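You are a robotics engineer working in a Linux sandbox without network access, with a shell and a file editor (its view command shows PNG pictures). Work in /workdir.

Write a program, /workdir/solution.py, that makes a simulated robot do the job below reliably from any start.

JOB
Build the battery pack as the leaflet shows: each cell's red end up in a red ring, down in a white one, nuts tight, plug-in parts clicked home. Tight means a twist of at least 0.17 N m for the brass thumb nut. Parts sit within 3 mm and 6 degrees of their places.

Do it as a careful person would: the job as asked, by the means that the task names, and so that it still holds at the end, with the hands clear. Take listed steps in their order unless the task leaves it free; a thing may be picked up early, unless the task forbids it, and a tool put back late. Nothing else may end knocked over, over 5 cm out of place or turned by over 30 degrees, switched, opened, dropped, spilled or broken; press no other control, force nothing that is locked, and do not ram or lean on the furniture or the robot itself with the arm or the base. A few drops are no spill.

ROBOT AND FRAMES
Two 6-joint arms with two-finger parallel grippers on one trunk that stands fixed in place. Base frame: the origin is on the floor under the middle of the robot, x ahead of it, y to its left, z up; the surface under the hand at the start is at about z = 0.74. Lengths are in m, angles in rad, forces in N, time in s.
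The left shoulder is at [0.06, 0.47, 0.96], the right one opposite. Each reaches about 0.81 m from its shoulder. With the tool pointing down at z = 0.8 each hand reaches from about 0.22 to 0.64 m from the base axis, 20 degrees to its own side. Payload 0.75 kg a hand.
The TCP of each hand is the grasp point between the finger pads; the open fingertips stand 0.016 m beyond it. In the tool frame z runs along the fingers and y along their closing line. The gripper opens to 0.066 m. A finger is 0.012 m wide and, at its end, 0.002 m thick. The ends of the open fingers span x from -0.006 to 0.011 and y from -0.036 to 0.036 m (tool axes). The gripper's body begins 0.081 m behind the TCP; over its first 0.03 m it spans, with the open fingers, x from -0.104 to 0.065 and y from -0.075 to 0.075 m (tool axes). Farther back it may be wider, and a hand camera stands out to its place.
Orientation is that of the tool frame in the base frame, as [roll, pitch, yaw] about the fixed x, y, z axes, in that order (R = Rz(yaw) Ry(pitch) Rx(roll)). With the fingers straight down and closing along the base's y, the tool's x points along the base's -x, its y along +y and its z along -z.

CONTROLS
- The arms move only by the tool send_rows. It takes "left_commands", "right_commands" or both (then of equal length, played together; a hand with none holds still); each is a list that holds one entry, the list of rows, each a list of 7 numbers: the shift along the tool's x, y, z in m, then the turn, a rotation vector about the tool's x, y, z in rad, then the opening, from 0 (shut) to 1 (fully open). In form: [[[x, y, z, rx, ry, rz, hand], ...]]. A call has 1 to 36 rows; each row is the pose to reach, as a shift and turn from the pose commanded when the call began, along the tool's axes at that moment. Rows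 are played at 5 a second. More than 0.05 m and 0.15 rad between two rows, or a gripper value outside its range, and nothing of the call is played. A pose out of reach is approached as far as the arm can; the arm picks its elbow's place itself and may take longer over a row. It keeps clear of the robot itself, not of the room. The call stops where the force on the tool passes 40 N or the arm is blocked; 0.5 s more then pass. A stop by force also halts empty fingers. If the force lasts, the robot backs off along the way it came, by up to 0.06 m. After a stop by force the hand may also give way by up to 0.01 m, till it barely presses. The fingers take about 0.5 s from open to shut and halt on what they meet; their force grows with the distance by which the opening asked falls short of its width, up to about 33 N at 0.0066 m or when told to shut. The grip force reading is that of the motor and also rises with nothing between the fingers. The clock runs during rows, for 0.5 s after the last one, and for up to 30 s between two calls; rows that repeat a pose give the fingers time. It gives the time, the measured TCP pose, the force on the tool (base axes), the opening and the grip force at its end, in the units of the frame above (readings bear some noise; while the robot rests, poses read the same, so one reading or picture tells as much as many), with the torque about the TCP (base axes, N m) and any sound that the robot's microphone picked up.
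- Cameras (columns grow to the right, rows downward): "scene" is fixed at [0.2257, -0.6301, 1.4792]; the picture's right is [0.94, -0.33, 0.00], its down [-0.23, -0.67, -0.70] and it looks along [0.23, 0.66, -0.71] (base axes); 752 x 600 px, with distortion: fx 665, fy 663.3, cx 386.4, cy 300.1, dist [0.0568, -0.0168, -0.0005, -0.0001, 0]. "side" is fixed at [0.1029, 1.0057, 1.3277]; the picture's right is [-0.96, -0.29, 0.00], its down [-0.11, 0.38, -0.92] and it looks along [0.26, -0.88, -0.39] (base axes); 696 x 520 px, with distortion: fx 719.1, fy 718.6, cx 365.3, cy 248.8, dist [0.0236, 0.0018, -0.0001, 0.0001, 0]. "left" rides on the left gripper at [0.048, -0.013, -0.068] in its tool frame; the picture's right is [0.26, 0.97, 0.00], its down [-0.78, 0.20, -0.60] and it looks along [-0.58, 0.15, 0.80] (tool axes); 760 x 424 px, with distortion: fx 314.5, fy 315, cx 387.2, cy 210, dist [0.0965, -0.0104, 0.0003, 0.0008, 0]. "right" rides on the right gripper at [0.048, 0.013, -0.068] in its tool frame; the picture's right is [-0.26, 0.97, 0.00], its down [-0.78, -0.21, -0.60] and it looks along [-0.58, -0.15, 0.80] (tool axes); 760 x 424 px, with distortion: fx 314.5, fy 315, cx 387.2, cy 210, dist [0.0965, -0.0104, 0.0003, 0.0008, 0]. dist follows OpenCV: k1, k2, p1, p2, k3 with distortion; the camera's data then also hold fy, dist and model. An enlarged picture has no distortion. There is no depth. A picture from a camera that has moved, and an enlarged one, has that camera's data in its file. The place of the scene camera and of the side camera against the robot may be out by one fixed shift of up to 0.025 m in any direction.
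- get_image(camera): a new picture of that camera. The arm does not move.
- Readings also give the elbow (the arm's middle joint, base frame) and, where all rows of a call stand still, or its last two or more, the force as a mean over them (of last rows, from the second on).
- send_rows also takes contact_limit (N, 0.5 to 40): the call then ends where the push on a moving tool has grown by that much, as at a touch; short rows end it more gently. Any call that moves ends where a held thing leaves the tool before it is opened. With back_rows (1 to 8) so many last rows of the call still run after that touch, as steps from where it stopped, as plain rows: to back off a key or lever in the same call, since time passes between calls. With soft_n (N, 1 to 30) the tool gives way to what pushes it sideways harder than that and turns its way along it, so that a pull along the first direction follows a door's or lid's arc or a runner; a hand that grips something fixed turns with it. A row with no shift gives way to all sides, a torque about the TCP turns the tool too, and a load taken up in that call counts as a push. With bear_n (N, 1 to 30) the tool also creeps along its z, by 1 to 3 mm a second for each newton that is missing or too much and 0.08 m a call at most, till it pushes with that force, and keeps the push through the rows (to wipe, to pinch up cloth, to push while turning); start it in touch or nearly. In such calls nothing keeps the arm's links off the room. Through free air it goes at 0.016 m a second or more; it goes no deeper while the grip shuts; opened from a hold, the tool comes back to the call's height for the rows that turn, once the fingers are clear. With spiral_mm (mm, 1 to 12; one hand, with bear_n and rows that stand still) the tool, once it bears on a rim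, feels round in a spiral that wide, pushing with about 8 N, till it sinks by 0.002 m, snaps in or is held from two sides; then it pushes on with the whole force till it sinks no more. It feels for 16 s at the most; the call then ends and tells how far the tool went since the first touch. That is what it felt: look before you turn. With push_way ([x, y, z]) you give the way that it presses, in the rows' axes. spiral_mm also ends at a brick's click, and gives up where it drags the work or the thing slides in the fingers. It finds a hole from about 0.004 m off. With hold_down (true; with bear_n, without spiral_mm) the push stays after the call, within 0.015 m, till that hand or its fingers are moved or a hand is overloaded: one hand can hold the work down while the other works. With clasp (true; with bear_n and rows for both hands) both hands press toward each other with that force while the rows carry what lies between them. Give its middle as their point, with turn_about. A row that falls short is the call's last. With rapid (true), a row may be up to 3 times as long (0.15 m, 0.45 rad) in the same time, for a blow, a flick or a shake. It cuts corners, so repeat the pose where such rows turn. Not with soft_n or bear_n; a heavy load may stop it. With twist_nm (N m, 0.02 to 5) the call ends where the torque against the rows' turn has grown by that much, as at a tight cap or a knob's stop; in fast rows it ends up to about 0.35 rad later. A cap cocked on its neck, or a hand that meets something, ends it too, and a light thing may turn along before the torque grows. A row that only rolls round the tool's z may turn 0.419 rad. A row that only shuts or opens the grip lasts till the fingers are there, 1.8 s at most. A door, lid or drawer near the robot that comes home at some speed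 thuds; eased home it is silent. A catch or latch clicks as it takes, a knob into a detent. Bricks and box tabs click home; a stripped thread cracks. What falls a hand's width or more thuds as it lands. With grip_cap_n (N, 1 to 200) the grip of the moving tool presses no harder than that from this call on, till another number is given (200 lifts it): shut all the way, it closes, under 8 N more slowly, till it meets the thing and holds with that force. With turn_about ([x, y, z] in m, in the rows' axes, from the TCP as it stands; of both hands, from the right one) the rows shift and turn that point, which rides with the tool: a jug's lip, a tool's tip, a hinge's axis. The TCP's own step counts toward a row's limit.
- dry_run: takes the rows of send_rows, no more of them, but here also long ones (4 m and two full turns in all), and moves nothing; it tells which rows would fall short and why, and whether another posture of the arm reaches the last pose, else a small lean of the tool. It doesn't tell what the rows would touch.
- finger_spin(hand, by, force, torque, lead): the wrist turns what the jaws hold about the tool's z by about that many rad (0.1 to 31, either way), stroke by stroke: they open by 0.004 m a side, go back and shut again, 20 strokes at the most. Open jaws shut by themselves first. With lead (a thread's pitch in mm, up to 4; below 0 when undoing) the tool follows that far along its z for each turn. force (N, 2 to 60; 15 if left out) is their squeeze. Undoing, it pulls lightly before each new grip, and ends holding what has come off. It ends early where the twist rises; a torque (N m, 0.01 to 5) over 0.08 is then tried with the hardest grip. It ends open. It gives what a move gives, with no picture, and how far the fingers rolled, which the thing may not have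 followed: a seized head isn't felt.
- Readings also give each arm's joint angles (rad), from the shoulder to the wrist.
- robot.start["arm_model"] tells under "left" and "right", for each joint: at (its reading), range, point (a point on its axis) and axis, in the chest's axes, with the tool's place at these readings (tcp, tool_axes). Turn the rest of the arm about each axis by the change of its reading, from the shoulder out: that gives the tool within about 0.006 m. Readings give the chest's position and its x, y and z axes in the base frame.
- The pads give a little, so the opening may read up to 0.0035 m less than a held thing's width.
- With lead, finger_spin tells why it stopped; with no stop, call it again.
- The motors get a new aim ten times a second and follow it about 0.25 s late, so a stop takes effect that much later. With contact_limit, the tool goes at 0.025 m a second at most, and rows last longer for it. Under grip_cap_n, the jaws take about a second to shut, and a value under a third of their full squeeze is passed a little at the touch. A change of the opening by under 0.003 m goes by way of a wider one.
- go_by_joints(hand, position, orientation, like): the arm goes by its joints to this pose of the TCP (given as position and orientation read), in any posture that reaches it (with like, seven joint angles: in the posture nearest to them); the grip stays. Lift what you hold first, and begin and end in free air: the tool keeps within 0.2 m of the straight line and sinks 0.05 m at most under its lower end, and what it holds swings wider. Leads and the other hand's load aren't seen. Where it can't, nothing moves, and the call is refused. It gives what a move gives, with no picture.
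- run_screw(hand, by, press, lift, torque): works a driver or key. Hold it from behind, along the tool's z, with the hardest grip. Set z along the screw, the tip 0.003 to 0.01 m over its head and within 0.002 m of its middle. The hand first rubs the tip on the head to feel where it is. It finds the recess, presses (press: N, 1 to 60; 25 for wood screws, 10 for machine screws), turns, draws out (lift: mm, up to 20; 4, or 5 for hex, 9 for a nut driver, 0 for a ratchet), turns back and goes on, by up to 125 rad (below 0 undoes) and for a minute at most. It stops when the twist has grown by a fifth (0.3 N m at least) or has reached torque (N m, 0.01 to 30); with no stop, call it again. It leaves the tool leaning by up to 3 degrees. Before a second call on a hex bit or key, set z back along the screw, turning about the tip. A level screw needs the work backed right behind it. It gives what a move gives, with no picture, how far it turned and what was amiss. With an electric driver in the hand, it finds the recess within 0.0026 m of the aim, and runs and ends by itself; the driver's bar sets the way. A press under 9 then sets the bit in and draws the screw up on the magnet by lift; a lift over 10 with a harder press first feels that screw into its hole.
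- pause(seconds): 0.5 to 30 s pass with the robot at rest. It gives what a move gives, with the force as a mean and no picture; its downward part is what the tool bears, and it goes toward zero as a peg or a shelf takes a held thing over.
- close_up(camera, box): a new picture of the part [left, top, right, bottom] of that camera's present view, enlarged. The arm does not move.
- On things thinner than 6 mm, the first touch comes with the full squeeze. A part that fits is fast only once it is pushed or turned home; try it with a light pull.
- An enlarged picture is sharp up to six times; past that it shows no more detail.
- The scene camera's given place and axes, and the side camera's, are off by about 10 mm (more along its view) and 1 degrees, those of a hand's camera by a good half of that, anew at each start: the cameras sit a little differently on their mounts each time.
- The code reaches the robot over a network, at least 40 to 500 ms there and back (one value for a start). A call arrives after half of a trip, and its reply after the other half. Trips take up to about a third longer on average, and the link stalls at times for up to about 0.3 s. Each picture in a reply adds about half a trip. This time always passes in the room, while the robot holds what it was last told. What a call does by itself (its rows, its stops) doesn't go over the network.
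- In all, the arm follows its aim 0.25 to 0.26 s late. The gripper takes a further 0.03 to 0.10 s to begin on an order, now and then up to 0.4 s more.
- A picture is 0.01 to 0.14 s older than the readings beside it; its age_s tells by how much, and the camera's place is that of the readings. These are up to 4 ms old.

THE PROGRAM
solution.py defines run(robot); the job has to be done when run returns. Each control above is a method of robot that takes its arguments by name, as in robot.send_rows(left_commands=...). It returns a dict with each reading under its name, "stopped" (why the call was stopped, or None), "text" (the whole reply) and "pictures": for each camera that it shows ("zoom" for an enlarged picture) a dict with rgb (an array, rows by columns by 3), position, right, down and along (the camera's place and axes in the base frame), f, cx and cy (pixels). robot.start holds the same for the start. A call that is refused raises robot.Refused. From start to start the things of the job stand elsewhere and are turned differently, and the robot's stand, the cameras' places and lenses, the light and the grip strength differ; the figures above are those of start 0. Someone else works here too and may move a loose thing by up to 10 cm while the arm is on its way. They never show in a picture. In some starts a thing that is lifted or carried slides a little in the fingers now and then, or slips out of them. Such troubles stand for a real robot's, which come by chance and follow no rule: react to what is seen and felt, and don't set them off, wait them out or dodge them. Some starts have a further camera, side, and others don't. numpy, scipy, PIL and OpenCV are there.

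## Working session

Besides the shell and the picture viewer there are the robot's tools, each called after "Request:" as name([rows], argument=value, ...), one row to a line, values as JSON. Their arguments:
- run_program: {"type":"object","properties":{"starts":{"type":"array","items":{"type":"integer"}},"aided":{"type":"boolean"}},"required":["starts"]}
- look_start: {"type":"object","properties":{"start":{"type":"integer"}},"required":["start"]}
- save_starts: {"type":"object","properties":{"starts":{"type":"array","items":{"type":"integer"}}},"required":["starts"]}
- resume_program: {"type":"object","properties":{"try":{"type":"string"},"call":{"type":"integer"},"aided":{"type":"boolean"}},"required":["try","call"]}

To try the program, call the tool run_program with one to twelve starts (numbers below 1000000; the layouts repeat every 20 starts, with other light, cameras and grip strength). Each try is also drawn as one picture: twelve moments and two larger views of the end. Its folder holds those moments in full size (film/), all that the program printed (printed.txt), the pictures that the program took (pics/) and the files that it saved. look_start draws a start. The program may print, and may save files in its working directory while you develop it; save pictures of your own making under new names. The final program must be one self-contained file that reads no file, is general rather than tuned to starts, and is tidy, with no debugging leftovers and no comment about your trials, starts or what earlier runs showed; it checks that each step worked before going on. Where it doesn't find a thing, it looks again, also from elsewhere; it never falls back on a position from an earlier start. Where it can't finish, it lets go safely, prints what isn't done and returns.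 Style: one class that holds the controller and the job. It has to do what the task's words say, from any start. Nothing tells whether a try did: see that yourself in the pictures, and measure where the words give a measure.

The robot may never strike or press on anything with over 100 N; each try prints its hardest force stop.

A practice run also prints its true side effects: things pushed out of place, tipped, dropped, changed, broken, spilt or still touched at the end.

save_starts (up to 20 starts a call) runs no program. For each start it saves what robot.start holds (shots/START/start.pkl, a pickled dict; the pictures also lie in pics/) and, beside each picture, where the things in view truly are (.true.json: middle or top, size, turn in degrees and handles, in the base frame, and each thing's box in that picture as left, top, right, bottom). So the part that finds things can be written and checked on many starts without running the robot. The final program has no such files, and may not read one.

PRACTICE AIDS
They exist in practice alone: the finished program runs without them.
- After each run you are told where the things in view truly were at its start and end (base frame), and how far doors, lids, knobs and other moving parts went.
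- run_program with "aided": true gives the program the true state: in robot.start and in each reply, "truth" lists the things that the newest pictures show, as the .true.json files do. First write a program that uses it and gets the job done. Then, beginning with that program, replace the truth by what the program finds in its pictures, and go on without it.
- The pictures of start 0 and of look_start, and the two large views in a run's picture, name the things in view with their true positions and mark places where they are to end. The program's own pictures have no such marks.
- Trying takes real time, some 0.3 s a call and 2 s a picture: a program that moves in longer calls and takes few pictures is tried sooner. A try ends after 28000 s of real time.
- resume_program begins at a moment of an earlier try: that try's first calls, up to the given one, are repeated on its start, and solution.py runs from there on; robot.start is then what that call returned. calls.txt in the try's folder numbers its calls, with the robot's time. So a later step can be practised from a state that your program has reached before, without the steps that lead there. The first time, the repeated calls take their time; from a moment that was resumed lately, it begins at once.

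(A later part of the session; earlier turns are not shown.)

```bash
cd /workdir; cat src/p7*
```

```text
    # ------------------------------------------------------------------------ choosing grips

    def merit(self, arm, pose, width, part, strained=False):
        """How well a hand fits round a part at this pose: over 0 where it can be, 1 where it has room to spare."""
        freedom = (self.ease_at(arm, pose, raised(pose, RISE)) - (0.025 if strained else 0.1)) / 0.3
        return freedom if freedom < 0 else min(freedom, self.room(pose, hand_points(width), part) / (2 * MM), 1)

    def best_goal(self, arm, part, grip, width, targets, turning=False):
        """The merit and the pose of the hand that best sets a part, so gripped, on one of the targets.

        With turning, the hand must be able to give the part a clockwise stroke from there."""
        goals = [target @ inverse(grip) for target in targets]
        merits = [self.merit(arm, goal, width + 2 * RELEASE, part) - 0.05 * abs(self.angles_for(arm, goal)[5])
                  for goal in goals]
        if turning:
            merits = np.min([np.roll(merits, k) for k in range(round(STROKE / (ALL_ROUND.step * DEG)) + 1)], axis=0)
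        return max(merits), goals[np.argmax(merits)]

    def best_hold(self, part, targets, turning=False, strained=False):
        """The arm and the grip that best take a part from where it is to one of the targets.

        Strained, the arm may pick it up at the very edge of its reach."""
        best = Record(merit=-np.inf)
        for tilt in np.arange(0, 55 if strained else 49, 3) * DEG:
            for arm in self.arms:
                options = []
                for width, middle, yaw, drawback in HOLDS[part.kind]:
                    if 1 - drawback - 0.6 * tilt < best.merit:
                        continue
                    hand = pointing(middle, yaw, tilt) @ frame(PAD * EZ)
                    grip = inverse(hand) @ (LYING if part.kind == "cell" else np.eye(4))
                    hand = part.pose @ inverse(grip)
                    cost = drawback + 0.6 * tilt + 0.05 * abs(self.angles_for(arm, hand)[5])
                    merit = self.merit(arm, hand, min(width + 2 * APPROACH, SPAN), part, strained)
                    if merit > 0:
                        options.append(Record(merit=merit - cost, cost=cost, arm=arm, grip=grip, width=width, tilt=tilt, yaw=yaw, middle=middle))
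                for option in sorted(options, key=lambda option: -option.merit)[:len(HOLDS[part.kind]) // len(targets) + 3]:
                    if option.merit > best.merit:
                        merit = self.best_goal(arm, part, option.grip, option.width, targets, turning)[0]
                        option.merit = min(option.merit, merit - option.cost)
                        best = option if merit > 0 and option.merit > best.merit else best
        return best

    def hold_for(self, part, seat):
        """How to pick a part up for a seat. A cell goes into the left hand, its lower end ahead, to be passed on."""
        if part.kind != "cell":
            return self.best_hold(part, self.targets(seat), part.kind == "nut")
        hand = pointing(part.pose[:3, 3] - PAD * EZ, bearing(-seat.local[2, 2] * part.pose[:3, 2]), 0)
        width = HOLDS["cell"][0][0]
        merit = self.merit(self.left, hand, width + 2 * APPROACH, part)
        return Record(merit=merit if merit > 0 else -np.inf, arm=self.left, grip=inverse(hand) @ part.pose, width=width)

    # ------------------------------------------------------------------------ picking up

    def locate(self, arm, part):
        """Fit a loose part in an enlarged picture."""
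        view = self.look(arm, corners(part))
        if not self.fit(view, [part], leeway((4, 4, 1.5), (0.7, 0.7, 8)), (20 * MM, 5 * DEG * EZ), least=0.5).good:
            self.forget(part, "is not where it was")
        return view

    def squeeze(self, arm, part, width, grip):
        """Shut the fingers on the part; the pads square it up but for what lies in their plane."""
        self.rest(arm, 0)
        self.note("gripped", part.kind, arm.width / MM)
        if not width - 4 * MM < arm.width < width + 2.5 * MM:
            raise RuntimeError(f"the fingers missed the {part.kind}")
        miss = steps(inverse(arm.pose) @ part.pose @ inverse(grip), -PAD * EZ) * (1, 0, 1, 0, 1, 0)
        arm.held, arm.held_width, arm.grip = part, arm.width, motion(miss, -PAD * EZ) @ grip

    def pick(self, part, hold, set_down=None):
        arm = hold.arm
        arm.set_down = set_down
        self.note("hold", part.kind, arm.side, hold.merit, hold.width / MM, getattr(hold, "tilt", 0) / DEG, getattr(hold, "yaw", 0) / DEG, getattr(hold, "middle", 0) / MM)
        arm.opening = min(hold.width + 2 * APPROACH, SPAN)
        self.travel(arm, raised(part.pose @ inverse(hold.grip), 40 * MM))
        self.locate(arm, part)
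        if self.close_in(arm, part.pose @ inverse(hold.grip), 6 * MM) > 4 * MM:
            raise RuntimeError(f"the fingers did not get round the {part.kind}")
        self.squeeze(arm, part, hold.width, hold.grip)
        self.rise(arm)

    def let_go(self, arm, room):
        arm.held = None
        self.rest(arm, arm.held_width + 1.5 * MM + 2 * room)

    def check_grip(self, arm, view, shifts=(2, 1, 2), turns=(1.5, 5, 1.5)):
        """Measure in the view how the held part sits in the fingers, where it may have slid and swung."""
        part, axes, pads = arm.held, arm.pose[:3, :3], place(arm.pose, -PAD * EZ)
        for scale in (1, 3):
            spread = leeway(np.multiply(shifts, (scale, 1, scale)), np.multiply(turns, (1, scale, 1)), axes)
            if self.fit(view, [part], spread, (scale * 5 * MM, scale * 6 * DEG * axes[:, 1]), pads, 0.5 - 0.05 * scale).good:
                arm.grip = inverse(arm.pose) @ part.pose
                self.note("grip", arm.grip[:3, 3] / MM, arm.grip[:3, 2] / DEG)
                return
        if part.kind not in SLIM:
            raise RuntimeError(f"the {part.kind} is not seen in the fingers")

    def put_down(self, arm):
        """Lay the held part on the mat, in one of the poses that it was picked up for."""
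        part = arm.held
        goal = self.best_goal(arm, part, arm.grip, arm.held_width, arm.set_down)[1]
        target = goal @ arm.grip
        self.travel(arm, raised(goal, 35 * MM))
        self.check_grip(arm, self.look(arm, corners(part)))
        self.close_in(arm, raised(target @ inverse(arm.grip), -2 * MM), 4 * MM)
        self.let_go(arm, APPROACH)
        self.rise(arm)

    def relay(self, part, seat):
        """Move a part to a free place between the arms, from which it can be taken to its seat."""
        home = part.pose
        height = self.level + MM * (REST[part.kind] if part.kind not in STANDS else 0)
        for x, y in RELAY_SPOTS:
            targets = []
            for yaw in np.arange(0, 360, 360 if len(FITTINGS[part.kind].turns) > 2 and part.kind != "cell" else 45) * DEG:
                part.pose = upright((x, y, height), yaw) @ (LYING if part.kind == "cell" else np.eye(4))
                if clearance(corners(part), self.bodies(part)) > 15 * MM:
                    targets.append((self.hold_for(part, seat).merit, part.pose))
            best = max([merit for merit, _ in targets], default=-np.inf)
            targets = [pose for merit, pose in targets if merit > best - 0.3]
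            part.pose = home
            if targets and len(FITTINGS[part.kind].turns) > 2 and part.kind != "cell":
                targets = [targets[0] @ upright(0, yaw) for yaw in FITTINGS[part.kind].turns]
            hold = self.best_hold(part, targets, strained=True) if targets else None
            if hold and hold.merit > -np.inf:
                self.pick(part, hold, targets)
                self.put_down(hold.arm)
                return
        raise RuntimeError(f"the {part.kind} is out of reach")

    def take(self, seat):
        """Pick up a part for the seat."""
        if not self.loose(seat.kind):
            raise RuntimeError(f"a {seat.kind} is missing")
        part = min(self.loose(seat.kind), key=lambda part: length(part.pose[:3, 3] - (*RELAY_SPOTS[0], self.level)))
        if seat.kind == "cell":
            self.read_cell(part)
        hold = self.hold_for(part, seat)
        if hold.merit == -np.inf:
            self.relay(part, seat)
            hold = self.hold_for(part, seat)
        if hold.merit == -np.inf:
            raise RuntimeError(f"there is no way to grip the {part.kind}")
        self.pick(part, hold)

    def fetch(self, seat):
        """Get a part for the seat into a hand that can set it in, going on from what the hands hold."""
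        for arm in self.arms:
            if arm.held and arm.set_down:
                self.put_down(arm)
        if not any(arm.held for arm in self.arms):
            self.take(seat)
        if seat.kind == "cell" and self.left.held:
            self.hand_over(seat)
        return self.left if self.left.held else self.right

    # ------------------------------------------------------------------------ cells

    def read_cell(self, cell):
        """Look at one end of a lying cell and turn its frame so that z runs to the red end."""
        for arm in self.arms:
            ahead = self.outward(arm, cell.pose[:3, 3])
            yaw = min((bearing(way * cell.pose[:3, 2]) for way in (1, -1)), key=lambda yaw: abs(wrapped(yaw - ahead)))
            for tilt in (20, 30):
                if self.face(arm, cell.pose[:3, 3], [yaw, yaw + 0.4, yaw - 0.4], 0.17, tilt * DEG):
                    end = red_end(self.locate(arm, cell), cell)
                    self.note("red end", end * cell.pose[:3, 2])
                    if end:
                        cell.pose = cell.pose @ frame(axes=np.diag([1, end, end]))
                        return
        raise RuntimeError("the cell's red end was not made out")

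    def hand_over(self, seat):
        """Pass the cell from the left hand to the right one, which takes it by its upper end."""
        giver, taker, cell, up = self.left, self.right, self.left.held, seat.local[2, 2]
        tilt = max(np.arange(5, 31, 5) * DEG, key=lambda tilt: self.best_goal(
            taker, cell, inverse(frame(axes=seat.local[:3, :3]) @ cell_hold(tilt)), giver.held_width, self.targets(seat))[0] - 0.6 * tilt)
        self.note("tilt", tilt / DEG)
        self.travel(giver, pointing([0.385, 0, self.level + 0.11], -94 * DEG, 54 * DEG) @ upright(0, np.pi))
        self.rest(giver)

        def hold():
            axis = up * cell.pose[:3, 2]
            across = unit(np.cross(EZ, -axis))
            return frame(cell.pose[:3, 3], np.c_[np.cross(across, axis), across, axis]) @ cell_hold(tilt)

        taker.opening, taker.set_down = 34 * MM, None
        self.travel(taker, hold() @ frame(-45 * MM * EZ), alone=False)
        view = self.look(taker, corners(cell))
        if not any(self.fit(view, [cell], leeway(5, 3 + swing / 2), (10 * MM, swing * DEG * giver.pose[:3, 1]), least=least).good
                   for swing, least in ((0, 0.5), (15, 0.3))):
            raise RuntimeError("the cell is not seen in the left hand")
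        self.note("red end", red_end(view, cell), up)
        giver.grip, goal = inverse(giver.pose) @ cell.pose, hold()
        self.close_in(taker, goal, 9 * MM, back=-goal[:3, 2])
        self.squeeze(taker, cell, HOLDS["cell"][0][0], inverse(goal) @ cell.pose)
        self.let_go(giver, 8 * MM)
        self.glide(giver, giver.pose @ frame(-45 * MM * EZ))

    # ------------------------------------------------------------------------ setting in

    def list_seats(self):
        """All seats in the leaflet's order, the cells' from the farthest to the nearest."""
        seats = [Record(kind="cell", part=None, height=0, local=frame(MM * np.r_[pocket, 42.8], np.diag([1, up, up])))
                 for pocket, up in zip(POCKETS, np.where(np.array(self.holder.paints) == "red", 1, -1))]
        seats.sort(key=lambda seat: -length(self.targets(seat)[0][:3, 3] - self.right.chain.shoulder))
        return seats + [Record(kind=kind, part=None, height=0, tight=False, local=frame(MM * np.array(spot))) for kind, spot in SEATS]

    def loose(self, kind):
        return [part for part in self.parts if part.kind == kind and part.seat is None]

    def pack(self, *but):
        return [body for body in self.bodies(*but) if body is self.holder or getattr(body, "seat", None)]

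    def base(self, kind):
        """What carries a part of this kind."""
        return next(body for body in self.pack() if body.kind == FITTINGS[kind].base)

    def targets(self, seat):
        """The poses in which a part may sit in the seat."""
        return [self.base(seat.kind).pose @ seat.local @ upright(0, yaw) for yaw in FITTINGS[seat.kind].turns]

    def nearest_target(self, seat, part):
        target = min(self.targets(seat), key=lambda pose: length(offset(pose, part.pose)[3:]))
        is_round = len(FITTINGS[part.kind].turns) > 2
        return target @ upright(0, is_round * turn_vector(inverse(target) @ part.pose)[2])

    def sight_seat(self, view, seat, part, needed=True):
        """Follow the pack to where the view shows it on the mat; gives the part's seated pose as seen."""
        pack, base, pivot = self.pack(part), self.base(part.kind), self.targets(seat)[0][:3, 3]
        whole = align(view, pack, self.bodies(*pack), pivot, leeway(1.5, 0.3), (4 * MM, 0 * EZ))
        self.note("pack", view.name, whole.share, round(whole.count), steps(whole.change, pivot) / U6, np.sqrt(np.diag(whole.spread)) / U6)
        if whole.share < 0.34 or whole.count < 25:
            if needed:
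                raise RuntimeError("the pack is not where it was")
            return self.nearest_target(seat, part)
        slide = motion(steps(whole.change, pivot) * (1, 1, 0, 0, 0, 1), pivot)
        for body in pack:
            body.pose = slide @ body.pose
        change = whole.change @ inverse(slide)
        own = align(view, shifted([base], change), self.bodies(base), pivot, leeway((0.5, 0.5, 0.3), (0.1, 0.1, 0.3)))
        self.note("base", view.name, own.share, round(own.count), steps(own.change, pivot) / U6, np.sqrt(np.diag(own.spread)) / U6)
        if own.share > 0.4 and own.count > 15:
            change = own.change @ change
        return change @ self.nearest_target(seat, part)

    def look_at_seat(self, arm, seat, part):
        target = self.nearest_target(seat, part)
        around = target[:3, 3] + 28 * MM * np.array([EX, -EX, EY, -EY]) - (part.kind == "cell") * 11 * MM * EZ
        around = corners(self.holder) if part.kind in WIDE else around
        return self.look(arm, np.r_[corners(part), place(target, part.model.corners), around], 5 * MM)

    def side_view(self, arm, seat):
        """The other hand's view of the held part along the fingers' closing line, posed in the seat's frame."""
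        other, point = self.other(arm), (self.targets(seat)[0][:3, 3] + arm.pose[:3, 3]) / 2
        ahead = self.outward(other, point)
        swing = wrapped(2 * (bearing(arm.pose[:3, 1]) - ahead)) / 2
        other.opening = SPAN
        if not self.face(other, point, [ahead + share * swing for share in (0.65, 0.3, 0)], 0.3, 30 * DEG, alone=False):
            raise RuntimeError(f"the {other.side} camera cannot get to see the {seat.kind}")
        view = self.look_at_seat(other, seat, arm.held)
        view.pose = inverse(self.sight_seat(view, seat, arm.held)) @ view.pose
        return view

    def line_up(self, arm, seat, needed=True):
        """Look at the held part and the pack; gives the hand's pose that seats the part.

        The other hand's camera helps where the fingers hide a slim part, or a wide part hides the pack."""
        if seat.kind in WIDE:
            view, seated = self.side_view(arm, seat), self.nearest_target(seat, arm.held)
            view.pose = seated @ view.pose
            self.check_grip(arm, view, (2, 2, 2), (0.7, 3, 0.7))
        elif seat.kind in SLIM:
            view = self.side_view(arm, seat)
            seated = self.sight_seat(self.look_at_seat(arm, seat, arm.held), seat, arm.held, needed)
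            view.pose = seated @ view.pose
            self.check_grip(arm, view, (2, 0.1, 2), (0.1, 1.5, 0.1))
        else:
            view = self.look_at_seat(arm, seat, arm.held)
            self.check_grip(arm, view)
            seated = self.sight_seat(view, seat, arm.held, needed)
        return seated @ inverse(arm.grip)

    def insert(self, arm, seat):
        """Set the held part into its seat; where it catches, draw back and try a little aside."""
        part, fitting = arm.held, FITTINGS[seat.kind]
        height = 80 * MM if seat.kind == "cell" else fitting.entry + 25 * MM
        bring_home = self.start_nut if seat.kind == "nut" else self.plug_in if fitting.base == "cover" else self.lower
        for aside in RETRIES:
            goal = self.best_goal(arm, part, arm.grip, arm.held_width, self.targets(seat), seat.kind == "nut")[1]
            self.travel(arm, raised(goal, height))
            goal = self.line_up(arm, seat, seat.kind != "cell")
            points = place(arm.grip, fitting.points * (1, 1, seat.local[2, 2]))
            self.close_in(arm, raised(goal, fitting.entry + 12 * MM), 10 * MM, points)
            goal = self.line_up(arm, seat)
            aim = frame(MM * np.r_[aside, 0]) @ goal
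            self.close_in(arm, raised(aim, fitting.entry), 2.5 * MM, points)
            self.note("entry")
            if bring_home(arm, seat, aim, points):
                return
            self.rest(arm)
            self.rise(arm, goal[2, 3] + fitting.entry + 20 * MM - arm.pose[2, 3])
        raise RuntimeError(f"the {part.kind} does not go in")

    def lower(self, arm, seat, aim, points):
        """Let a part down that slides into its seat; tells whether it got there. A cell may slide the last bit alone."""
        entered = self.close_in(arm, raised(aim, FITTINGS[seat.kind].entry - 4 * MM), 2.5 * MM, points, patience=3) < 1.5 * MM
        enough = (12 if seat.kind == "cell" else 4) * MM
        return entered and self.close_in(arm, raised(aim, -2 * MM), 3 * MM, points, most=6 * MM) < enough

    def inspect(self, arm, seat, part):
        """Find a part on its seat, from where the hand is or else from elsewhere; tells whether it sits right."""
        point = self.targets(seat)[0][:3, 3]
        for swing in (None, 0, 0.6, -0.6):
            if swing is not None and not self.face(arm, point, [self.outward(arm, point) + swing], 0.2):
                continue
            part.pose = raised(self.nearest_target(seat, part), seat.height)
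            view = self.look(arm, corners(part), 20 * MM)
            part.pose = seated = raised(self.sight_seat(view, seat, part, False), seat.height)
            wide = swing is not None
            if self.fit(view, [part], leeway(1.5 + 3 * wide, 1.5 + 3 * wide), ((4 + 8 * wide) * MM, 0 * EZ)).good:
                right = length(offset(seated, part.pose)[:3]) < 2.5 * MM
                if right or wide:
                    return right
        self.forget(part, "is not seen in its seat")

    def leave(self, arm, seat):
        """Let go of a seated part and rise; one that only lies there is looked at, and gripped again if it is askew."""
        part = arm.held
        self.let_go(arm, RELEASE)
        self.rise(arm)
        if seat.kind in WIDE:
            self.travel(arm, frame(MM * np.array([-70, 0, 20])) @ arm.pose)
        if seat.kind not in FASTENED and not self.inspect(arm, seat, part):
            self.pick(part, Record(arm=arm, grip=arm.grip, width=arm.held_width + 1 * MM, merit=0))
            raise RuntimeError(f"the {part.kind} did not sit right")
        part.pose, part.seat, seat.part = raised(self.nearest_target(seat, part), seat.height), seat, part
```

```bash
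cd /workdir; cat src/p8* src/p9*
```

```text
    # ------------------------------------------------------------------------ nuts

    def swing(self, arm, hand, nut, start, end, shift=np.zeros(3), hop=0, **options):
        """Take the hand round the nut's axis as the thread leads, from this pose turned by one angle to another.

        On its way it moves aside by the shift, and it is higher by the hop in the middle."""
        poses = []
        for share in np.linspace(0, 1, 15)[1:]:
            angle = start + share * (end - start)
            way = share * shift + (PITCH * angle / (2 * np.pi) + hop * np.sin(np.pi * share)) * EZ
            poses.append(motion(np.r_[way, angle * EZ], nut.pose[:3, 3]) @ hand)
        return self.drive(arm, [self.angles_for(arm, pose) for pose in poses], **options)

    def stroke(self, arm, seat, nut, push=0, **options):
        """Turn the gripped nut clockwise, drawing the pack back to where it stood as it tends to creep away."""
        astray = (self.home @ seat.local - self.holder.pose @ seat.local)[:3, 3] * (1, 1, 0)
        return self.swing(arm, raised(arm.pose, -push), nut, 0, -STROKE, unit(astray) * min(0.6 * length(astray), 3 * MM),
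                          learning=0, **options)

    def start_nut(self, arm, seat, aim, points):
        """Press the nut lightly on its stud and, if a picture shows it centred there, give it a first stroke."""
        self.close_in(arm, raised(aim, 3 * MM), 2.5 * MM, points)
        miss = (arm.held.pose - self.line_up(arm, seat) @ arm.grip)[:3, 3]
        self.note("nut pressed", miss / MM)
        if length(miss[:2]) > 2.5 * MM:
            return False
        self.stroke(arm, seat, arm.held, 3 * MM)
        seat.height = FITTINGS["nut"].entry - PITCH
        return True

    def sight_nut(self, arm, seat):
        """Look at a nut on its stud and measure how high it still stands above the cover."""
        nut = seat.part
        view = self.look_at_seat(arm, seat, nut)
        seated = self.sight_seat(view, seat, nut)
        nut.pose = raised(seated, seat.height)
        if not self.fit(view, [nut], leeway((0.4, 0.4, 1), 0.5), (3 * MM, 0 * EZ), least=0.35).good:
            raise RuntimeError("the nut is not seen on its stud")
        seat.height = nut.pose[2, 3] - seated[2, 3]

    def regrips(self, seat):
        """Bring a hand to a started nut; yields the arm each time that its open fingers stand round it for a stroke."""
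        nut = seat.part
        hold = self.best_hold(nut, self.targets(seat), turning=True)
        if hold.merit == -np.inf:
            raise RuntimeError("the nut is out of reach")
        arm = hold.arm
        start = self.best_goal(arm, nut, hold.grip, hold.width, self.targets(seat), turning=True)[1]
        start = frame(-(start @ hold.grip)[:3, 3]) @ start
        self.note("tighten", arm.side, hold.merit, hold.tilt / DEG, bearing(start[:3, 1]) / DEG - 90)
        arm.opening = hold.width + 7.5 * MM
        self.travel(arm, upright(nut.pose[:3, 3] + 35 * MM * EZ, -STROKE) @ start)
        self.sight_nut(arm, seat)
        self.close_in(arm, upright(nut.pose[:3, 3] + 2 * MM * EZ, -STROKE) @ start, 6 * MM)
        misses = 0
        while misses < 8:
            hop = max(4 * MM - seat.height, 0)
            self.swing(arm, frame(nut.pose[:3, 3]) @ start, nut, -STROKE, 0, hop=hop, learning=0.4)
            self.sight_nut(arm, seat)
            miss = (inverse(arm.pose) @ frame(nut.pose[:3, 3]) @ start)[:3, 3]
            self.note("REGRIP height", seat.height / MM, "miss", miss / MM, "holder", self.holder.pose[:2, 3] / MM, bearing(self.holder.pose[:3, 0]) / DEG, "sag", arm.sag * 1e3)
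            misses = misses + 1 if length(miss / (2.5, 1.8, 2.5)) > 1 * MM else 0
            if misses:
                self.swing(arm, frame(nut.pose[:3, 3]) @ start, nut, 0, -STROKE, hop=hop, learning=0)
            else:
                yield arm
        raise RuntimeError("the fingers do not get round the nut")

    def turn_nut(self, arm, seat, **options):
        """Grip the nut, give it a stroke and let go; tells whether the stroke was stopped."""
        opening = arm.opening
        self.set_opening(arm, 0)
        if abs(arm.width - HOLDS["nut"][0][0]) > 3.5 * MM:
            raise RuntimeError("the fingers missed the nut")
        before = arm.pose
        reply = self.stroke(arm, seat, seat.part, 2 * MM * (seat.height > 6 * MM), **options)
        self.note("STROKE", steps(arm.pose @ inverse(before), seat.part.pose[:3, 3]) / U6, reply[arm.side + "_force"], list(reply[arm.side + "_ft_torque"]), reply[arm.side + "_grip_force"], options, reply["stopped"])
        self.set_opening(arm, opening)
        return bool(reply["stopped"])

    def run_down(self, seat):
        """Turn a started nut until it is seen just above the cover."""
        heights = []
        for arm in self.regrips(seat):
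            heights.append(seat.height)
            if np.mean(heights[-2:]) < NEARLY_DOWN:
                return self.rise(arm)
            if len(heights) > 12 and np.mean(heights[-13:-10]) - np.mean(heights[-3:]) < PITCH:
                raise RuntimeError("the nut does not go down")
            self.turn_nut(arm, seat)

    def tighten(self, seat, twists):
        """Turn a nut that is down until one of the twists, each tried for one stroke, is reached."""
        for twist, arm in zip(twists, self.regrips(seat)):
            seat.tight = self.turn_nut(arm, seat, twist_nm=twist)
            if seat.tight:
                break
        self.note("TIGHT", seat.tight)
        self.rise(arm)

    # ------------------------------------------------------------------------ plug-in parts

    def bear_down(self, arm, force, rows, **options):
        """Let the robot press the hand straight down with a force."""
        lower = forward(arm.chain, self.angles_for(arm, raised(arm.pose, -5 * MM)))
        way = unit((inverse(arm.tool) @ lower)[:3, 3])
        self.send(arm, [arm.sent] * rows, bear_n=force, push_way=way.tolist(), **options)
        arm.sent, arm.adrift = self.led(arm, arm.angles), True

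    def plug_in(self, arm, seat, aim, points):
        """Let a part feel its way into its socket and press it; tells whether it clicked home."""
        def gap():
            return (place(arm.pose, points) - place(aim, points))[:, 2].mean()

        clicks = self.clicks
        self.bear_down(arm, 12, 2, spiral_mm=4)
        self.note("felt", (place(arm.pose, points) - place(aim, points)).mean(0) / MM, self.reply["text"].splitlines()[-3:])
        if self.clicks == clicks and gap() < FITTINGS[seat.kind].entry - 2.5 * MM:
            self.bear_down(arm, 22, 12)
            self.note("pressed", gap() / MM)
        return self.clicks > clicks or gap() < 0.7 * MM
    # ------------------------------------------------------------------------ the whole job

    def fill(self, seat):
        self.note("SEAT", seat.kind, seat.local[:3, 3] / MM, seat.local[2, 2])
        arm = self.fetch(seat)
        self.insert(arm, seat)
        self.leave(arm, seat)

    def withdraw(self, arm):
        """Back a hand out of whatever it was at; fingers that hold no part are opened first."""
        self.rest(arm, None if arm.held else arm.width + 7 * MM)
        if self.room(arm.pose, self.outline(arm), arm.held) < 15 * MM:
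            self.rise(arm)

    def find_pack(self):
        """Look whether the pack still stands where it did, and follow it if it has been moved."""
        point, pack = place(self.holder.pose, 40 * MM * EZ), self.pack()
        on_mat = leeway((10, 10, 0.05), (0.01, 0.01, 5))
        for swing in (0, 0.7, -0.7):
            for arm in (arm for arm in self.arms if not arm.held):
                if not self.face(arm, point, [self.outward(arm, point) + swing], 0.3):
                    continue
                if self.fit(self.look(arm, corners(self.holder), 40 * MM), pack, on_mat, (30 * MM, 9 * DEG * EZ)).good:
                    return
                if self.fit(self.look(arm), pack, on_mat, (110 * MM, 25 * DEG * EZ)).good:
                    return
        raise RuntimeError("the pack is not found")

    def recover(self):
        """Get the hands clear and bring what is known of the table up to date."""
        for arm in sorted(self.arms, key=lambda arm: arm.held is not None):
            self.withdraw(arm)
        self.find_pack()
        self.search_parts(COUNTS, self.last_seen)

    def persist(self, step, *arguments):
        """Carry a step out, and again after each trouble with it."""
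        for attempt in range(ATTEMPTS):
            try:
                if attempt and self.seats:
                    self.recover()
                return step(*arguments)
            except Exception as trouble:
                self.note("TROUBLE", trouble if isinstance(trouble, RuntimeError) else traceback.format_exc())
                last = trouble
        raise last

    def clear_hand(self, arm):
        """Put down what a hand still holds, as it is held, and draw the hand back."""
        self.withdraw(arm)
        if arm.held:
            part = arm.held
            low = part.pose[2, 3] - corners(part)[:, 2].min()
            poses = [frame((x, y, self.level + low), part.pose[:3, :3]) for x, y in RELAY_SPOTS]
            target = max(poses, key=lambda pose: min(clearance(place(pose, part.model.corners), self.bodies(part)), 0.02)
                         + min(self.room(pose @ inverse(arm.grip), PALM.corners, part), 0))
            self.travel(arm, raised(target @ inverse(arm.grip), 35 * MM))
            self.close_in(arm, raised(target @ inverse(arm.grip), -5 * MM), 4 * MM)
            self.let_go(arm, 15 * MM)
            self.rise(arm)
        self.park(arm)

    def fasten(self, nuts):
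        """Run both nuts down before either is tightened, so that the cover stays level; then check each once more."""
        for nut in nuts:
            self.persist(self.run_down, nut)
        self.checkpoint("down")
        for twists in (TWISTS + PROOFS, PROOFS):
            for nut in reversed(nuts):
                self.persist(self.tighten, nut, twists)
        self.checkpoint("tight")

    def assemble(self):
        nuts = [seat for seat in self.seats if seat.kind == "nut"]
        for seat in self.seats:
            if seat.part is None:
                self.persist(self.fill, seat)
                self.checkpoint("seat%d" % [s is seat for s in self.seats].index(True))
            if seat is nuts[-1] and not seat.tight:
                self.fasten(nuts)

    def build(self):
        try:
            self.persist(self.prepare)
            self.seats, self.home = self.list_seats(), self.holder.pose
            self.checkpoint("prepared")
            self.assemble()
        except Exception as trouble:
            print(f"Stopped because {trouble}.")
        for arm in self.arms:
            try:
                self.clear_hand(arm)
            except Exception as trouble:
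                print(f"The {arm.side} hand is not drawn back because {trouble}.")
        undone = [f"{seat.kind} not set in" for seat in self.seats if seat.part is None]
        undone += ["nut not proved tight" for seat in self.seats if seat.kind == "nut" and seat.part and not seat.tight]
        print("The pack is built." if self.seats and not undone else "Not done: " + (", ".join(undone) or "all of it"))
```

```bash
cd /workdir; cat src/p6*
```

```text
# ---------------------------------------------------------------------------- the job

TABLE = 0.74
COUNTS = {"cell": 8, "grid": 1, "plate": 2, "cover": 1, "nut": 2, "board": 1, "fuse": 1, "probe": 1}

ATTEMPTS = 5
APPROACH, RELEASE, RISE = 5 * MM, 2.5 * MM, 45 * MM
STROKE, PITCH, NEARLY_DOWN = 90 * DEG, 1 * MM, 0.9 * MM
# The twist (N m) that ends each stroke on a nut that is nearly down; a weak grip slips before the higher ones.
TWISTS, PROOFS = [0.26] * 7 + [0.22] * 2, [0.2] * 2 + [0.175] * 6
RELAY_SPOTS = [(0.385, 0), (0.385, 0.06), (0.385, -0.06), (0.345, 0.03), (0.345, -0.03), (0.42, 0.1), (0.42, -0.14)]
RETRIES = [(0, 0), (0, 0), (0.8, 0), (-0.8, 0), (0, 0.8), (0, -0.8)]
SLIM, WIDE, FASTENED = ("fuse", "probe"), ("grid", "cover"), ("nut", "board", "fuse", "probe")
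# For each joint (rad): how far the command has to lead it against gravity, how far that varies in free air, the
# lead against friction, the step below which friction is left alone, and how freely it takes out a small miss.
SAG = 1e-3 * np.array([0, -16, -8, 0, 0, 0])
SLACK = 1e-3 * np.array([6, 8, 13, 11, 12, 12])
FRICTION = 1e-3 * np.array([1.5, 12, 8, 4, 3, 3])
SLIGHT = 1e-3 * np.array([0.8, 2.5, 5, 4, 4, 5])
NIMBLE = 1e-3 * np.array([20, 3, 5, 10, 15, 30])


class PackBuilder:
    """Drives the two arms by what their cameras show and builds the pack."""

    def __init__(self, robot):
        self.robot, start = robot, robot.start
        chest = frame(start["chest position"], squared(start["chest axes"]))
        self.left, self.right = self.arms = [
            Record(side=side, chain=make_chain(start["arm_model"][side], chest), errors=np.zeros(18),
                   eye=None, lens=None, mat=COLOURS["mat"], held=None, grip=None, set_down=None,
                   opening=SPAN, adrift=True, free_sag=SAG)
            for side in ("left", "right")]
        self.take_readings(start)
        for arm in self.arms:
            arm.camera = inverse(arm.tool) @ make_view(start["pictures"][arm.side]).pose
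        self.level, self.holder, self.home, self.last_seen = TABLE, None, None, None
        self.parts, self.stands, self.seats, self.clicks = [], [], [], 0

    # ------------------------------------------------------------------------ readings and rows

    def call(self, control, **arguments):
        reply = getattr(self.robot, control)(**arguments)
        self.take_readings(reply)
        self.clicks += any(line.startswith("heard") and ("snap" in line or "click" in line) for line in reply["text"].splitlines())
        return reply

    def check_loads(self):
        for arm in self.arms:
            if arm.held and arm.width < arm.held_width - 3 * MM:
                part, arm.held = arm.held, None
                self.forget(part, "slipped from the fingers")

    def forget(self, part, why):
        """Drop a part from what is known, so that it is looked for again."""
        self.parts = [other for other in self.parts if other is not part]
        self.last_seen = part.pose[:3, 3]
        raise RuntimeError(f"the {part.kind} {why}")

    def take_readings(self, reply):
        for arm in self.arms:
            if arm.side + "_position" in reply:
                axes = Rotation.from_euler("xyz", reply[arm.side + "_orientation"]).as_matrix()
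                arm.width, arm.joints = reply[arm.side + "_gripper_width"], list(reply[arm.side + "_joint angles"])
                self.update_pose(arm, frame(reply[arm.side + "_position"], axes))

    def update_pose(self, arm, tool):
        arm.tool, arm.angles = tool, joint_angles(arm.chain, tool)
        arm.pose = hand_pose(arm.chain, arm.errors, arm.angles)
        if arm.held:
            arm.held.pose = arm.pose @ arm.grip

    def other(self, arm):
        return self.left if arm is self.right else self.right

    def angles_for(self, arm, pose):
        return hand_angles(arm.chain, arm.errors, pose)

    def ease_at(self, arm, *poses):
        return min(ease(arm.chain, self.angles_for(arm, pose)) for pose in poses)

    def send(self, arm, aims, **options):
        """Play tool poses as rows, with more between them where they lie too far apart."""
        aims = [pose for last, aim in zip([arm.sent] + aims, aims) for pose in self.line(last, aim, 48 * MM, 0.145)]
        for first in range(0, len(aims), 36):
            changes = [inverse(arm.sent) @ aim for aim in aims[first:first + 36]]
            rows = [np.r_[change[:3, 3], turn_vector(change), arm.opening / SPAN].tolist() for change in changes]
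            reply = self.call("send_rows", **{arm.side + "_commands": [rows]}, **options)
            arm.sent = aims[first:first + 36][-1]
            if reply["stopped"]:
                arm.sent, arm.adrift = self.led(arm, arm.angles), True
                break
        self.check_loads()
        return reply

    def take_aim(self, arm):
        """Make the commanded pose known, at the start or after the robot has steered by itself. Needs free air."""
        arm.sag, arm.ways, arm.adrift = arm.free_sag, np.zeros(6), False
        arm.sent = forward(arm.chain, arm.angles + arm.sag)
        self.call("go_by_joints", hand=arm.side, position=arm.sent[:3, 3].tolist(), like=arm.joints,
                  orientation=Rotation.from_matrix(arm.sent[:3, :3]).as_euler("xyz").tolist())

    def led(self, arm, angles):
        """The pose to command so that the soft joints come to these angles."""
        return forward(arm.chain, angles + arm.sag + arm.ways * FRICTION)

    def drive(self, arm, path, learning=1.0, **options):
        """Take the arm through these angles; a share of what the move falls short by is added to the next."""
        aims, last = [], arm.angles
        for angles in path:
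            moves = np.abs(angles - last) > SLIGHT
            arm.ways, last = np.where(moves, np.sign(angles - last), arm.ways), np.where(moves, angles, last)
            aims.append(self.led(arm, angles))
        reply = self.send(arm, aims + aims[-1:], **options)
        if not reply["stopped"]:
            arm.sag = (arm.sag + learning * (path[-1] - arm.angles)).clip(SAG - 0.04, SAG + 0.04)
        return reply

    def line(self, start, end, stride, swing=None):
        """Poses along the straight way between two poses."""
        step = offset(start, end)
        number = int(max(length(step[:3]) / stride, length(step[3:]) / (swing or min(0.11, 8 * stride)))) + 1
        return [motion(step * k / number, start[:3, 3]) @ start for k in range(1, number + 1)]

    def sweep(self, arm, start, end, stride):
        """Poses on a straight way, with the hand turning as the joints allow."""
        first, last = self.angles_for(arm, start), self.angles_for(arm, end)
        turning = [hand_pose(arm.chain, arm.errors, angles) for angles in np.linspace(first, last, 9)]
        angle = 8 * max(length(offset(a, b)[3:]) for a, b in zip(turning, turning[1:]))
        number = int(max((length(end[:3, 3] - start[:3, 3]) + 0.1 * angle) / stride, 3.3 * 0.1 * angle / stride)) + 1
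        return [frame(position, hand_pose(arm.chain, arm.errors, angles)[:3, :3]) for position, angles in
                zip(np.linspace(start[:3, 3], end[:3, 3], number + 1), np.linspace(first, last, number + 1))][1:]

    def glide(self, arm, goal, stride=6 * MM, **options):
        path = [self.angles_for(arm, pose) for pose in self.line(arm.pose, goal, stride)]
        return self.drive(arm, path, **options)

    def correction(self, arm, goal, points, back):
        """The small change of the nimble joints that takes out the points' miss across the way back."""
        def misses(pose):
            miss = np.cross(place(goal, points) - place(pose, points), back)
            return np.r_[miss.ravel() / len(points) ** 0.5, offset(pose, goal)[3:] * 0.03]

        now = misses(arm.pose)
        rates = np.array([now - misses(hand_pose(arm.chain, arm.errors, arm.angles + nudge)) for nudge in np.diag(NIMBLE)])
        return NIMBLE * np.linalg.solve(rates @ rates.T + (0.2 * MM) ** 2 * np.eye(6), rates @ now)

    def close_in(self, arm, goal, least, points=np.zeros((1, 3)), back=EZ, most=25 * MM, patience=2):
        """Come up to the goal in ever shorter steps that steer the points onto their line; gives the gap that stays.

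        The big joints never turn back on this way, so their friction does not throw the hand about."""
        def gap_left():
            return (place(arm.pose, points) - place(goal, points)).mean(0) @ back

        stalls, sag, clicks = 0, arm.sag, self.clicks
        while stalls < patience and gap_left() > 1 * MM and self.clicks == clicks:
            gap = gap_left()
            step = min(max(0.55 * gap, least), max(gap, 2 * MM), most)
            here, there = frame(gap * back) @ goal, frame((gap - step) * back) @ goal
            if step > 9 * MM:
                self.glide(arm, there)
            else:
                change = self.angles_for(arm, there) - self.angles_for(arm, here) + 0.8 * self.correction(arm, goal, points, back)
                self.drive(arm, [arm.angles + share * change for share in (0.5, 1)])
            stalls, sag = (stalls + 1, sag) if gap - gap_left() < 0.35 * step else (0, arm.sag)
            self.note("  step", arm.side, step / MM, -steps(goal @ inverse(arm.pose), place(arm.pose, points).mean(0)) / U6, self.reply[arm.side + "_force"])
        arm.sag = sag
        return gap_left()

    def set_opening(self, arm, width):
        arm.opening = float(np.clip(width, 0, SPAN))
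        self.send(arm, [arm.sent] * 2)

    def rest(self, arm, width=None, **options):
        """Stay put with no joint pulling either way, and set the opening."""
        arm.ways, arm.sag = np.zeros(6), arm.sag.clip(arm.free_sag - SLACK, arm.free_sag + SLACK)
        arm.opening = arm.opening if width is None else float(np.clip(width, 0, SPAN))
        return self.send(arm, [self.led(arm, arm.angles)] * (1 if width is None else 5), **options)

    # ------------------------------------------------------------------------ getting about

    def bodies(self, *but):
        known = [self.holder] * (self.holder is not None) + self.stands + self.parts
        return [body for body in known if not any(body is skipped for skipped in but)]

    def room(self, pose, points, *but):
        """How far a hand at this pose, and the points that go with it, keep from the mat and from all on it."""
        points, bodies = place(pose, points), self.bodies(*but)
        tall = np.concatenate([np.zeros((0, 3))] + [corners(body) for body in bodies if body.pose[2, 3] + body.model.radius > self.level + 0.05])
        return min(points[:, 2].min() - self.level, clearance(points, bodies),
                   clearance(tall, [Record(model=PALM, pose=pose)]) - 4 * MM, 0.05)

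    def outline(self, arm):
        """Points all over a hand and what it holds, in the hand's frame."""
        points = hand_points(max(arm.width, arm.opening))
        return np.r_[points, place(arm.grip, arm.held.model.corners)] if arm.held else points

    def travel(self, arm, goal, alone=True):
        """Take the hand and what it holds to a pose in free air, over whatever is in the way."""
        if arm.adrift:
            self.take_aim(arm)
        points, carried = self.outline(arm), [each.held for each in self.arms]
        top = max(arm.pose[2, 3], goal[2, 3])
        routes = [(arm.pose, goal)] + [tuple(raised(end, top + rise - end[2, 3]) for end in (arm.pose, goal))
                                       for rise in np.arange(0, 0.2, 0.02)]
        for start, end in routes:
            crossing = [start] + self.sweep(arm, start, end, 12 * MM)
            if all(self.room(pose, points, *carried) > 14 * MM for pose in crossing):
                break
        else:
            raise RuntimeError("there is no free way for the hand")
        other = self.other(arm)
        gap = min(length(place(pose, -0.11 * EZ) - place(other.pose, -0.11 * EZ)) for pose in crossing)
        if alone and gap < 0.29:
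            self.park(other)
        poses = self.line(arm.pose, start, 20 * MM) if start[2, 3] > arm.pose[2, 3] else []
        poses += self.sweep(arm, start, end, 35 * MM) + (self.line(end, goal, 20 * MM) if end[2, 3] > goal[2, 3] else [])
        reply = self.drive(arm, [self.angles_for(arm, pose) for pose in poses])
        if reply["stopped"] or length(offset(arm.pose, goal)[:3]) > 25 * MM:
            raise RuntimeError(f"the {arm.side} hand was held up")
        arm.free_sag = (arm.free_sag + arm.sag) / 2

    def rise(self, arm, height=RISE):
        """Take the hand straight up, and once more if it has fallen short."""
        goal = raised(arm.pose, height)
        if not self.glide(arm, goal)["stopped"] and goal[2, 3] - arm.pose[2, 3] > 10 * MM:
            self.glide(arm, goal)

    def park(self, arm):
        shoulder = arm.chain.shoulder
        goal = pointing([shoulder[0] + 0.3, 0.72 * shoulder[1], self.level + 0.2], 0, 0)
        if arm.held:
            goal[:3, :3] = arm.pose[:3, :3]
        if length(goal[:3, 3] - arm.pose[:3, 3]) > 20 * MM:
            self.travel(arm, goal, alone=False)

    def outward(self, arm, point):
        return bearing(point - arm.chain.shoulder)

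    def vantage(self, arm, point, yaw, tilt, distance, ahead=18 * DEG, aside=0):
        """The hand's pose from which its camera sees the point clear of the fingers."""
        pose = pointing(0, yaw, tilt)
        sight = unit(np.array([-np.tan(ahead), np.tan(aside), 1]))
        pose[:3, 3] = point - pose[:3, :3] @ (arm.eye[:3, 3] + distance * sight)
        return pose

    def face(self, arm, point, yaws, distance, least_tilt=0, alone=True):
        """Bring the camera to look at the point, from one of the yaws and as steeply as the arm can."""
        for tilt in np.arange(least_tilt, 50 * DEG, 5 * DEG):
            for yaw in yaws:
                goal = self.vantage(arm, point, yaw, tilt, distance)
                if self.ease_at(arm, goal) > 0.2 and self.room(goal, hand_points(arm.opening)) > 15 * MM:
                    self.travel(arm, goal, alone)
                    return True
        return False

    # ------------------------------------------------------------------------ looking

    def look(self, arm, points=None, margin=10 * MM):
        """A picture from the hand's camera, enlarged to the points if there are any."""
        if points is not None:
            local = place(inverse(arm.pose @ arm.eye), points)
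            flat = (local[:, :2] / np.maximum(local[:, 2:], 0.02)).clip(-1.2, 1.2)
            pixels = arm.lens.centre + arm.lens.focal * flat * (1 + arm.lens.bulge * length(flat)[:, None] ** 2)
            scale = arm.lens.focal / local[:, 2].mean()
            half = np.maximum(np.ptp(pixels, axis=0) / 2 + scale * margin, arm.lens.size * scale * MM / 12)
            middle = (pixels.min(0) + pixels.max(0)) / 2
            box = np.r_[(middle - half).clip(0, arm.lens.size * 0.8), (middle + half).clip(arm.lens.size * 0.2, arm.lens.size)]
            picture = self.call("close_up", camera=arm.side, box=box.astype(int).tolist())["pictures"]["zoom"]
        else:
            picture = self.call("get_image", camera=arm.side)["pictures"][arm.side]
        view = make_view(picture)
        self.update_pose(arm, view.pose @ inverse(arm.camera))
        view.pose = arm.pose @ arm.eye
        hide_fingers(view, arm.pose, arm.width, (1, -1))
        other = self.other(arm)
        if (place(inverse(view.pose) @ other.pose, on_finger(KNUCKLE, 1, 0))[:, 2] > 0.02).all():
            beside = place(inverse(other.pose), view.pose[:3, 3])[1]
            hide_fingers(view, other.pose, other.width, [side for side in (1, -1) if side * beside > 0.04 or not other.held])
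        return view

    def fit(self, view, bodies, spread, doubt=None, pivot=None, least=0.45):
        """Fit the bodies to the view and, where it bears that out, move them there."""
        pivot = bodies[0].pose[:3, 3] if pivot is None else pivot
        result = align(view, bodies, self.bodies(*bodies), pivot, spread)
        if doubt and result.share < 0.8:
            farther = align(view, bodies, self.bodies(*bodies), pivot, spread, doubt)
            result = farther if farther.count > 1.15 * result.count else result
        result.good = result.share > least and result.count > 12
        self.note("fit", view.name, bodies[0].kind, result.share, round(result.count), steps(result.change, pivot) / U6, np.sqrt(np.diag(result.spread)) / U6)
        for body in bodies if result.good else ():
            body.pose = result.change @ body.pose
        return result

    def find_camera(self, arm):
        """Learn from the fingers in a picture how the camera sits on the hand."""
        for attempt in range(4):
            picture = self.call("get_image", camera=arm.side)["pictures"][arm.side]
            view = make_view(picture)
            view.pose = inverse(TIPS) @ arm.camera
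            hand, share = fit_fingers(view, arm.width)
            if share > 0.6:
                arm.eye = inverse(hand) @ view.pose
                arm.lens = Record(focal=view.focal, centre=view.centre, bulge=picture["dist"][0],
                                  size=np.array(view.usable.shape[::-1]))
                return
            self.travel(arm, pointing([0.3 + 0.03 * attempt, 0.4 * arm.chain.shoulder[1], self.level + 0.2], 0, 0))
        raise RuntimeError(f"the {arm.side} camera does not show the fingers")

    def spots(self, near=None):
        """Places on the table to look at, row by row or outwards from a point."""
        spots = [np.array([x, y, self.level]) for x in (0.38, 0.5, 0.29) for y in (0.2, 0.1, 0, -0.13, -0.27, -0.38, 0.3)]
        return spots if near is None else sorted(spots, key=lambda spot: length(spot + 0.06 * EX - near))

    def find_holder(self):
        arm = self.right
        for spot in self.spots(np.array([0.55, -0.02, self.level])):
            if not self.face(arm, spot, [0, self.outward(arm, spot)], 0.33):
                continue
            view = self.look(arm)
            guess = Record(kind="holder", model=holder_model(["white"] * 8), pose=holder_guess(view, self.level))
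            if guess.pose is None or not self.fit(view, [guess], leeway(12, 4), (12 * MM, 4 * DEG * EZ)).good:
                continue
            self.holder = read_holder(view, guess.pose)
            if self.holder:
                self.holder.pose = upright(self.holder.pose[:3, 3], bearing(self.holder.pose[:3, 0]))
                return
        raise RuntimeError("the holder was not found")

    def calibrate(self, arm, number):
        """Learn the arm's errors from views of the holder in widely different postures."""
        centre, sights = place(self.holder.pose, 25 * MM * EZ), []
        goals = [self.vantage(arm, centre, self.outward(arm, centre) + yaw * DEG, tilt * DEG, distance, aside=aside * DEG)
                 for yaw in range(-75, 76, 15) for tilt in (-10, 0, 10, 20, 30, 40)
                 for distance in (0.23, 0.28, 0.33) for aside in (-25, 0, 25)]
        goals = [goal for goal in goals if self.ease_at(arm, goal) > 0.2 and 0.14 < goal[2, 3] - self.level < 0.25
                 and goal[0, 3] < centre[0] + 0.02 and goal[1, 3] * np.sign(arm.chain.shoulder[1]) > -0.06]
        postures = np.array([self.angles_for(arm, goal) for goal in goals]) * (3, 2, 2, 1, 1, 0.6)
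        order = [length(postures - postures.mean(0)).argmin()]
        while len(order) < min(number + 4, len(goals)):
            order.append(length(postures[:, None] - postures[order]).min(1).argmax())
        for index in order[:1] + sorted(order[1:number], key=lambda k: postures[k, 5]) + order[number:]:
            self.travel(arm, goals[index])
            doubt = (35 * MM, 9 * DEG * EZ) if not sights else (15 * MM, 4 * DEG * EZ)
            view, seen = self.look(arm, corners(self.holder), doubt[0]), Record(**vars(self.holder))
            result = align(view, [seen], [], centre, leeway(20, 5), doubt)
            self.note("cal", arm.side, round(result.share, 2), steps(result.change, centre) / np.r_[[MM] * 3, [DEG] * 3])
            if result.share > 0.5:
                seen.pose = result.change @ seen.pose
                lever = np.eye(6)
                lever[:3, 3:] = np.cross(arm.pose[:3, 3] - centre, np.eye(3))
                sights.append(Record(angles=arm.angles, hand=inverse(seen.pose) @ arm.pose, weight=np.linalg.inv(
                    np.linalg.cholesky(lever @ result.spread @ lever.T + leeway(0.2, 0.08)))))
                self.solve_errors(arm, sights)
                centre = place(self.holder.pose, 25 * MM * EZ)
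                colours = colours_at(view, place(seen.pose, np.insert(rim(oblong(190, 115), 5 * MM)[0], 2, 0, axis=1)))
                arm.mat = np.median(colours, axis=0) if len(sights) == 1 else arm.mat
            if len(sights) == number:
                return
        if len(sights) < 4:
            raise RuntimeError(f"the {arm.side} camera does not show the holder well enough")

    def solve_errors(self, arm, sights):
        """Fit the arm's errors to the sights; the right arm's also settle where the holder stands."""
        sizes = np.r_[ERROR_SIZES, np.array([0.05, 0.05, 0.05, 0, 0, 0.2]) * (arm is self.right)]
        holder = self.holder.pose

        def misses(scaled):
            values = scaled * sizes
            moved = motion(values[18:], holder[:3, 3]) @ holder
            return np.concatenate([sight.weight @ offset(hand_pose(arm.chain, values[:18], sight.angles), moved @ sight.hand)
                                   for sight in sights] + [scaled])

        result = least_squares(misses, np.r_[arm.errors / ERROR_SIZES, np.zeros(6)], loss="soft_l1", f_scale=3, max_nfev=8)
        self.note("rms", np.sqrt((result.fun[:-24] ** 2).mean()).round(2))
        values = result.x * sizes
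        arm.errors, self.holder.pose = values[:18], motion(values[18:], holder[:3, 3]) @ holder
        self.level = self.holder.pose[2, 3]
        self.update_pose(arm, arm.tool)

    def missing(self, kind):
        return COUNTS[kind] - sum(part.kind == kind for part in self.parts)

    def survey(self, arm):
        """Take note of the parts in the hand's view that are not known yet."""
        view = self.look(arm)
        for kind in COUNTS:
            for pose in sightings(view, kind, self.level, arm.mat) if self.missing(kind) else ():
                if clearance(pose[None, :3, 3], [self.holder] + self.parts) < 6 * MM:
                    continue
                trials = [Record(kind=kind, model=MODELS[kind], pose=pose @ upright(0, yaw), seat=None)
                          for yaw in ((0, np.pi) if kind in ("cover", "board") else (0,))]
                spread = leeway((4, 4, 5), (3, 3, 8)) if kind in WIDE and self.seats else leeway((4, 4, 1), (0.5, 0.5, 8))
                results = [self.fit(view, [trial], spread, (6 * MM, 5 * DEG * EZ), least=0.4) for trial in trials]
                result, part = max(zip(results, trials), key=lambda pair: pair[0].share)
                self.note("seen", kind, part.pose[:3, 3] / MM, round(bearing(part.pose[:3, 1]) / DEG), [round(r.share, 2) for r in results])
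                if result.good and self.missing(kind):
                    self.parts.append(part)
                    if kind in STANDS and not self.seats:
                        self.stands.append(Record(model=STANDS[kind], pose=part.pose))

    def search_parts(self, kinds, near=None):
        """Look over the table until no part of these kinds is missing; tells whether that came about."""
        for swing in (0, 1):
            for spot in self.spots(near):
                if not any(self.missing(kind) for kind in kinds):
                    return True
                arm = self.left if spot[1] > 0 else self.right
                if not arm.held and self.face(arm, spot, [swing * self.outward(arm, spot)], 0.33 - 0.05 * swing):
                    self.survey(arm)
        return not any(self.missing(kind) for kind in kinds)

    def prepare(self):
        for arm in self.arms:
            self.find_camera(arm)
        self.find_holder()
        self.calibrate(self.right, 8)
        self.calibrate(self.left, 6)
        self.search_parts(COUNTS)
```

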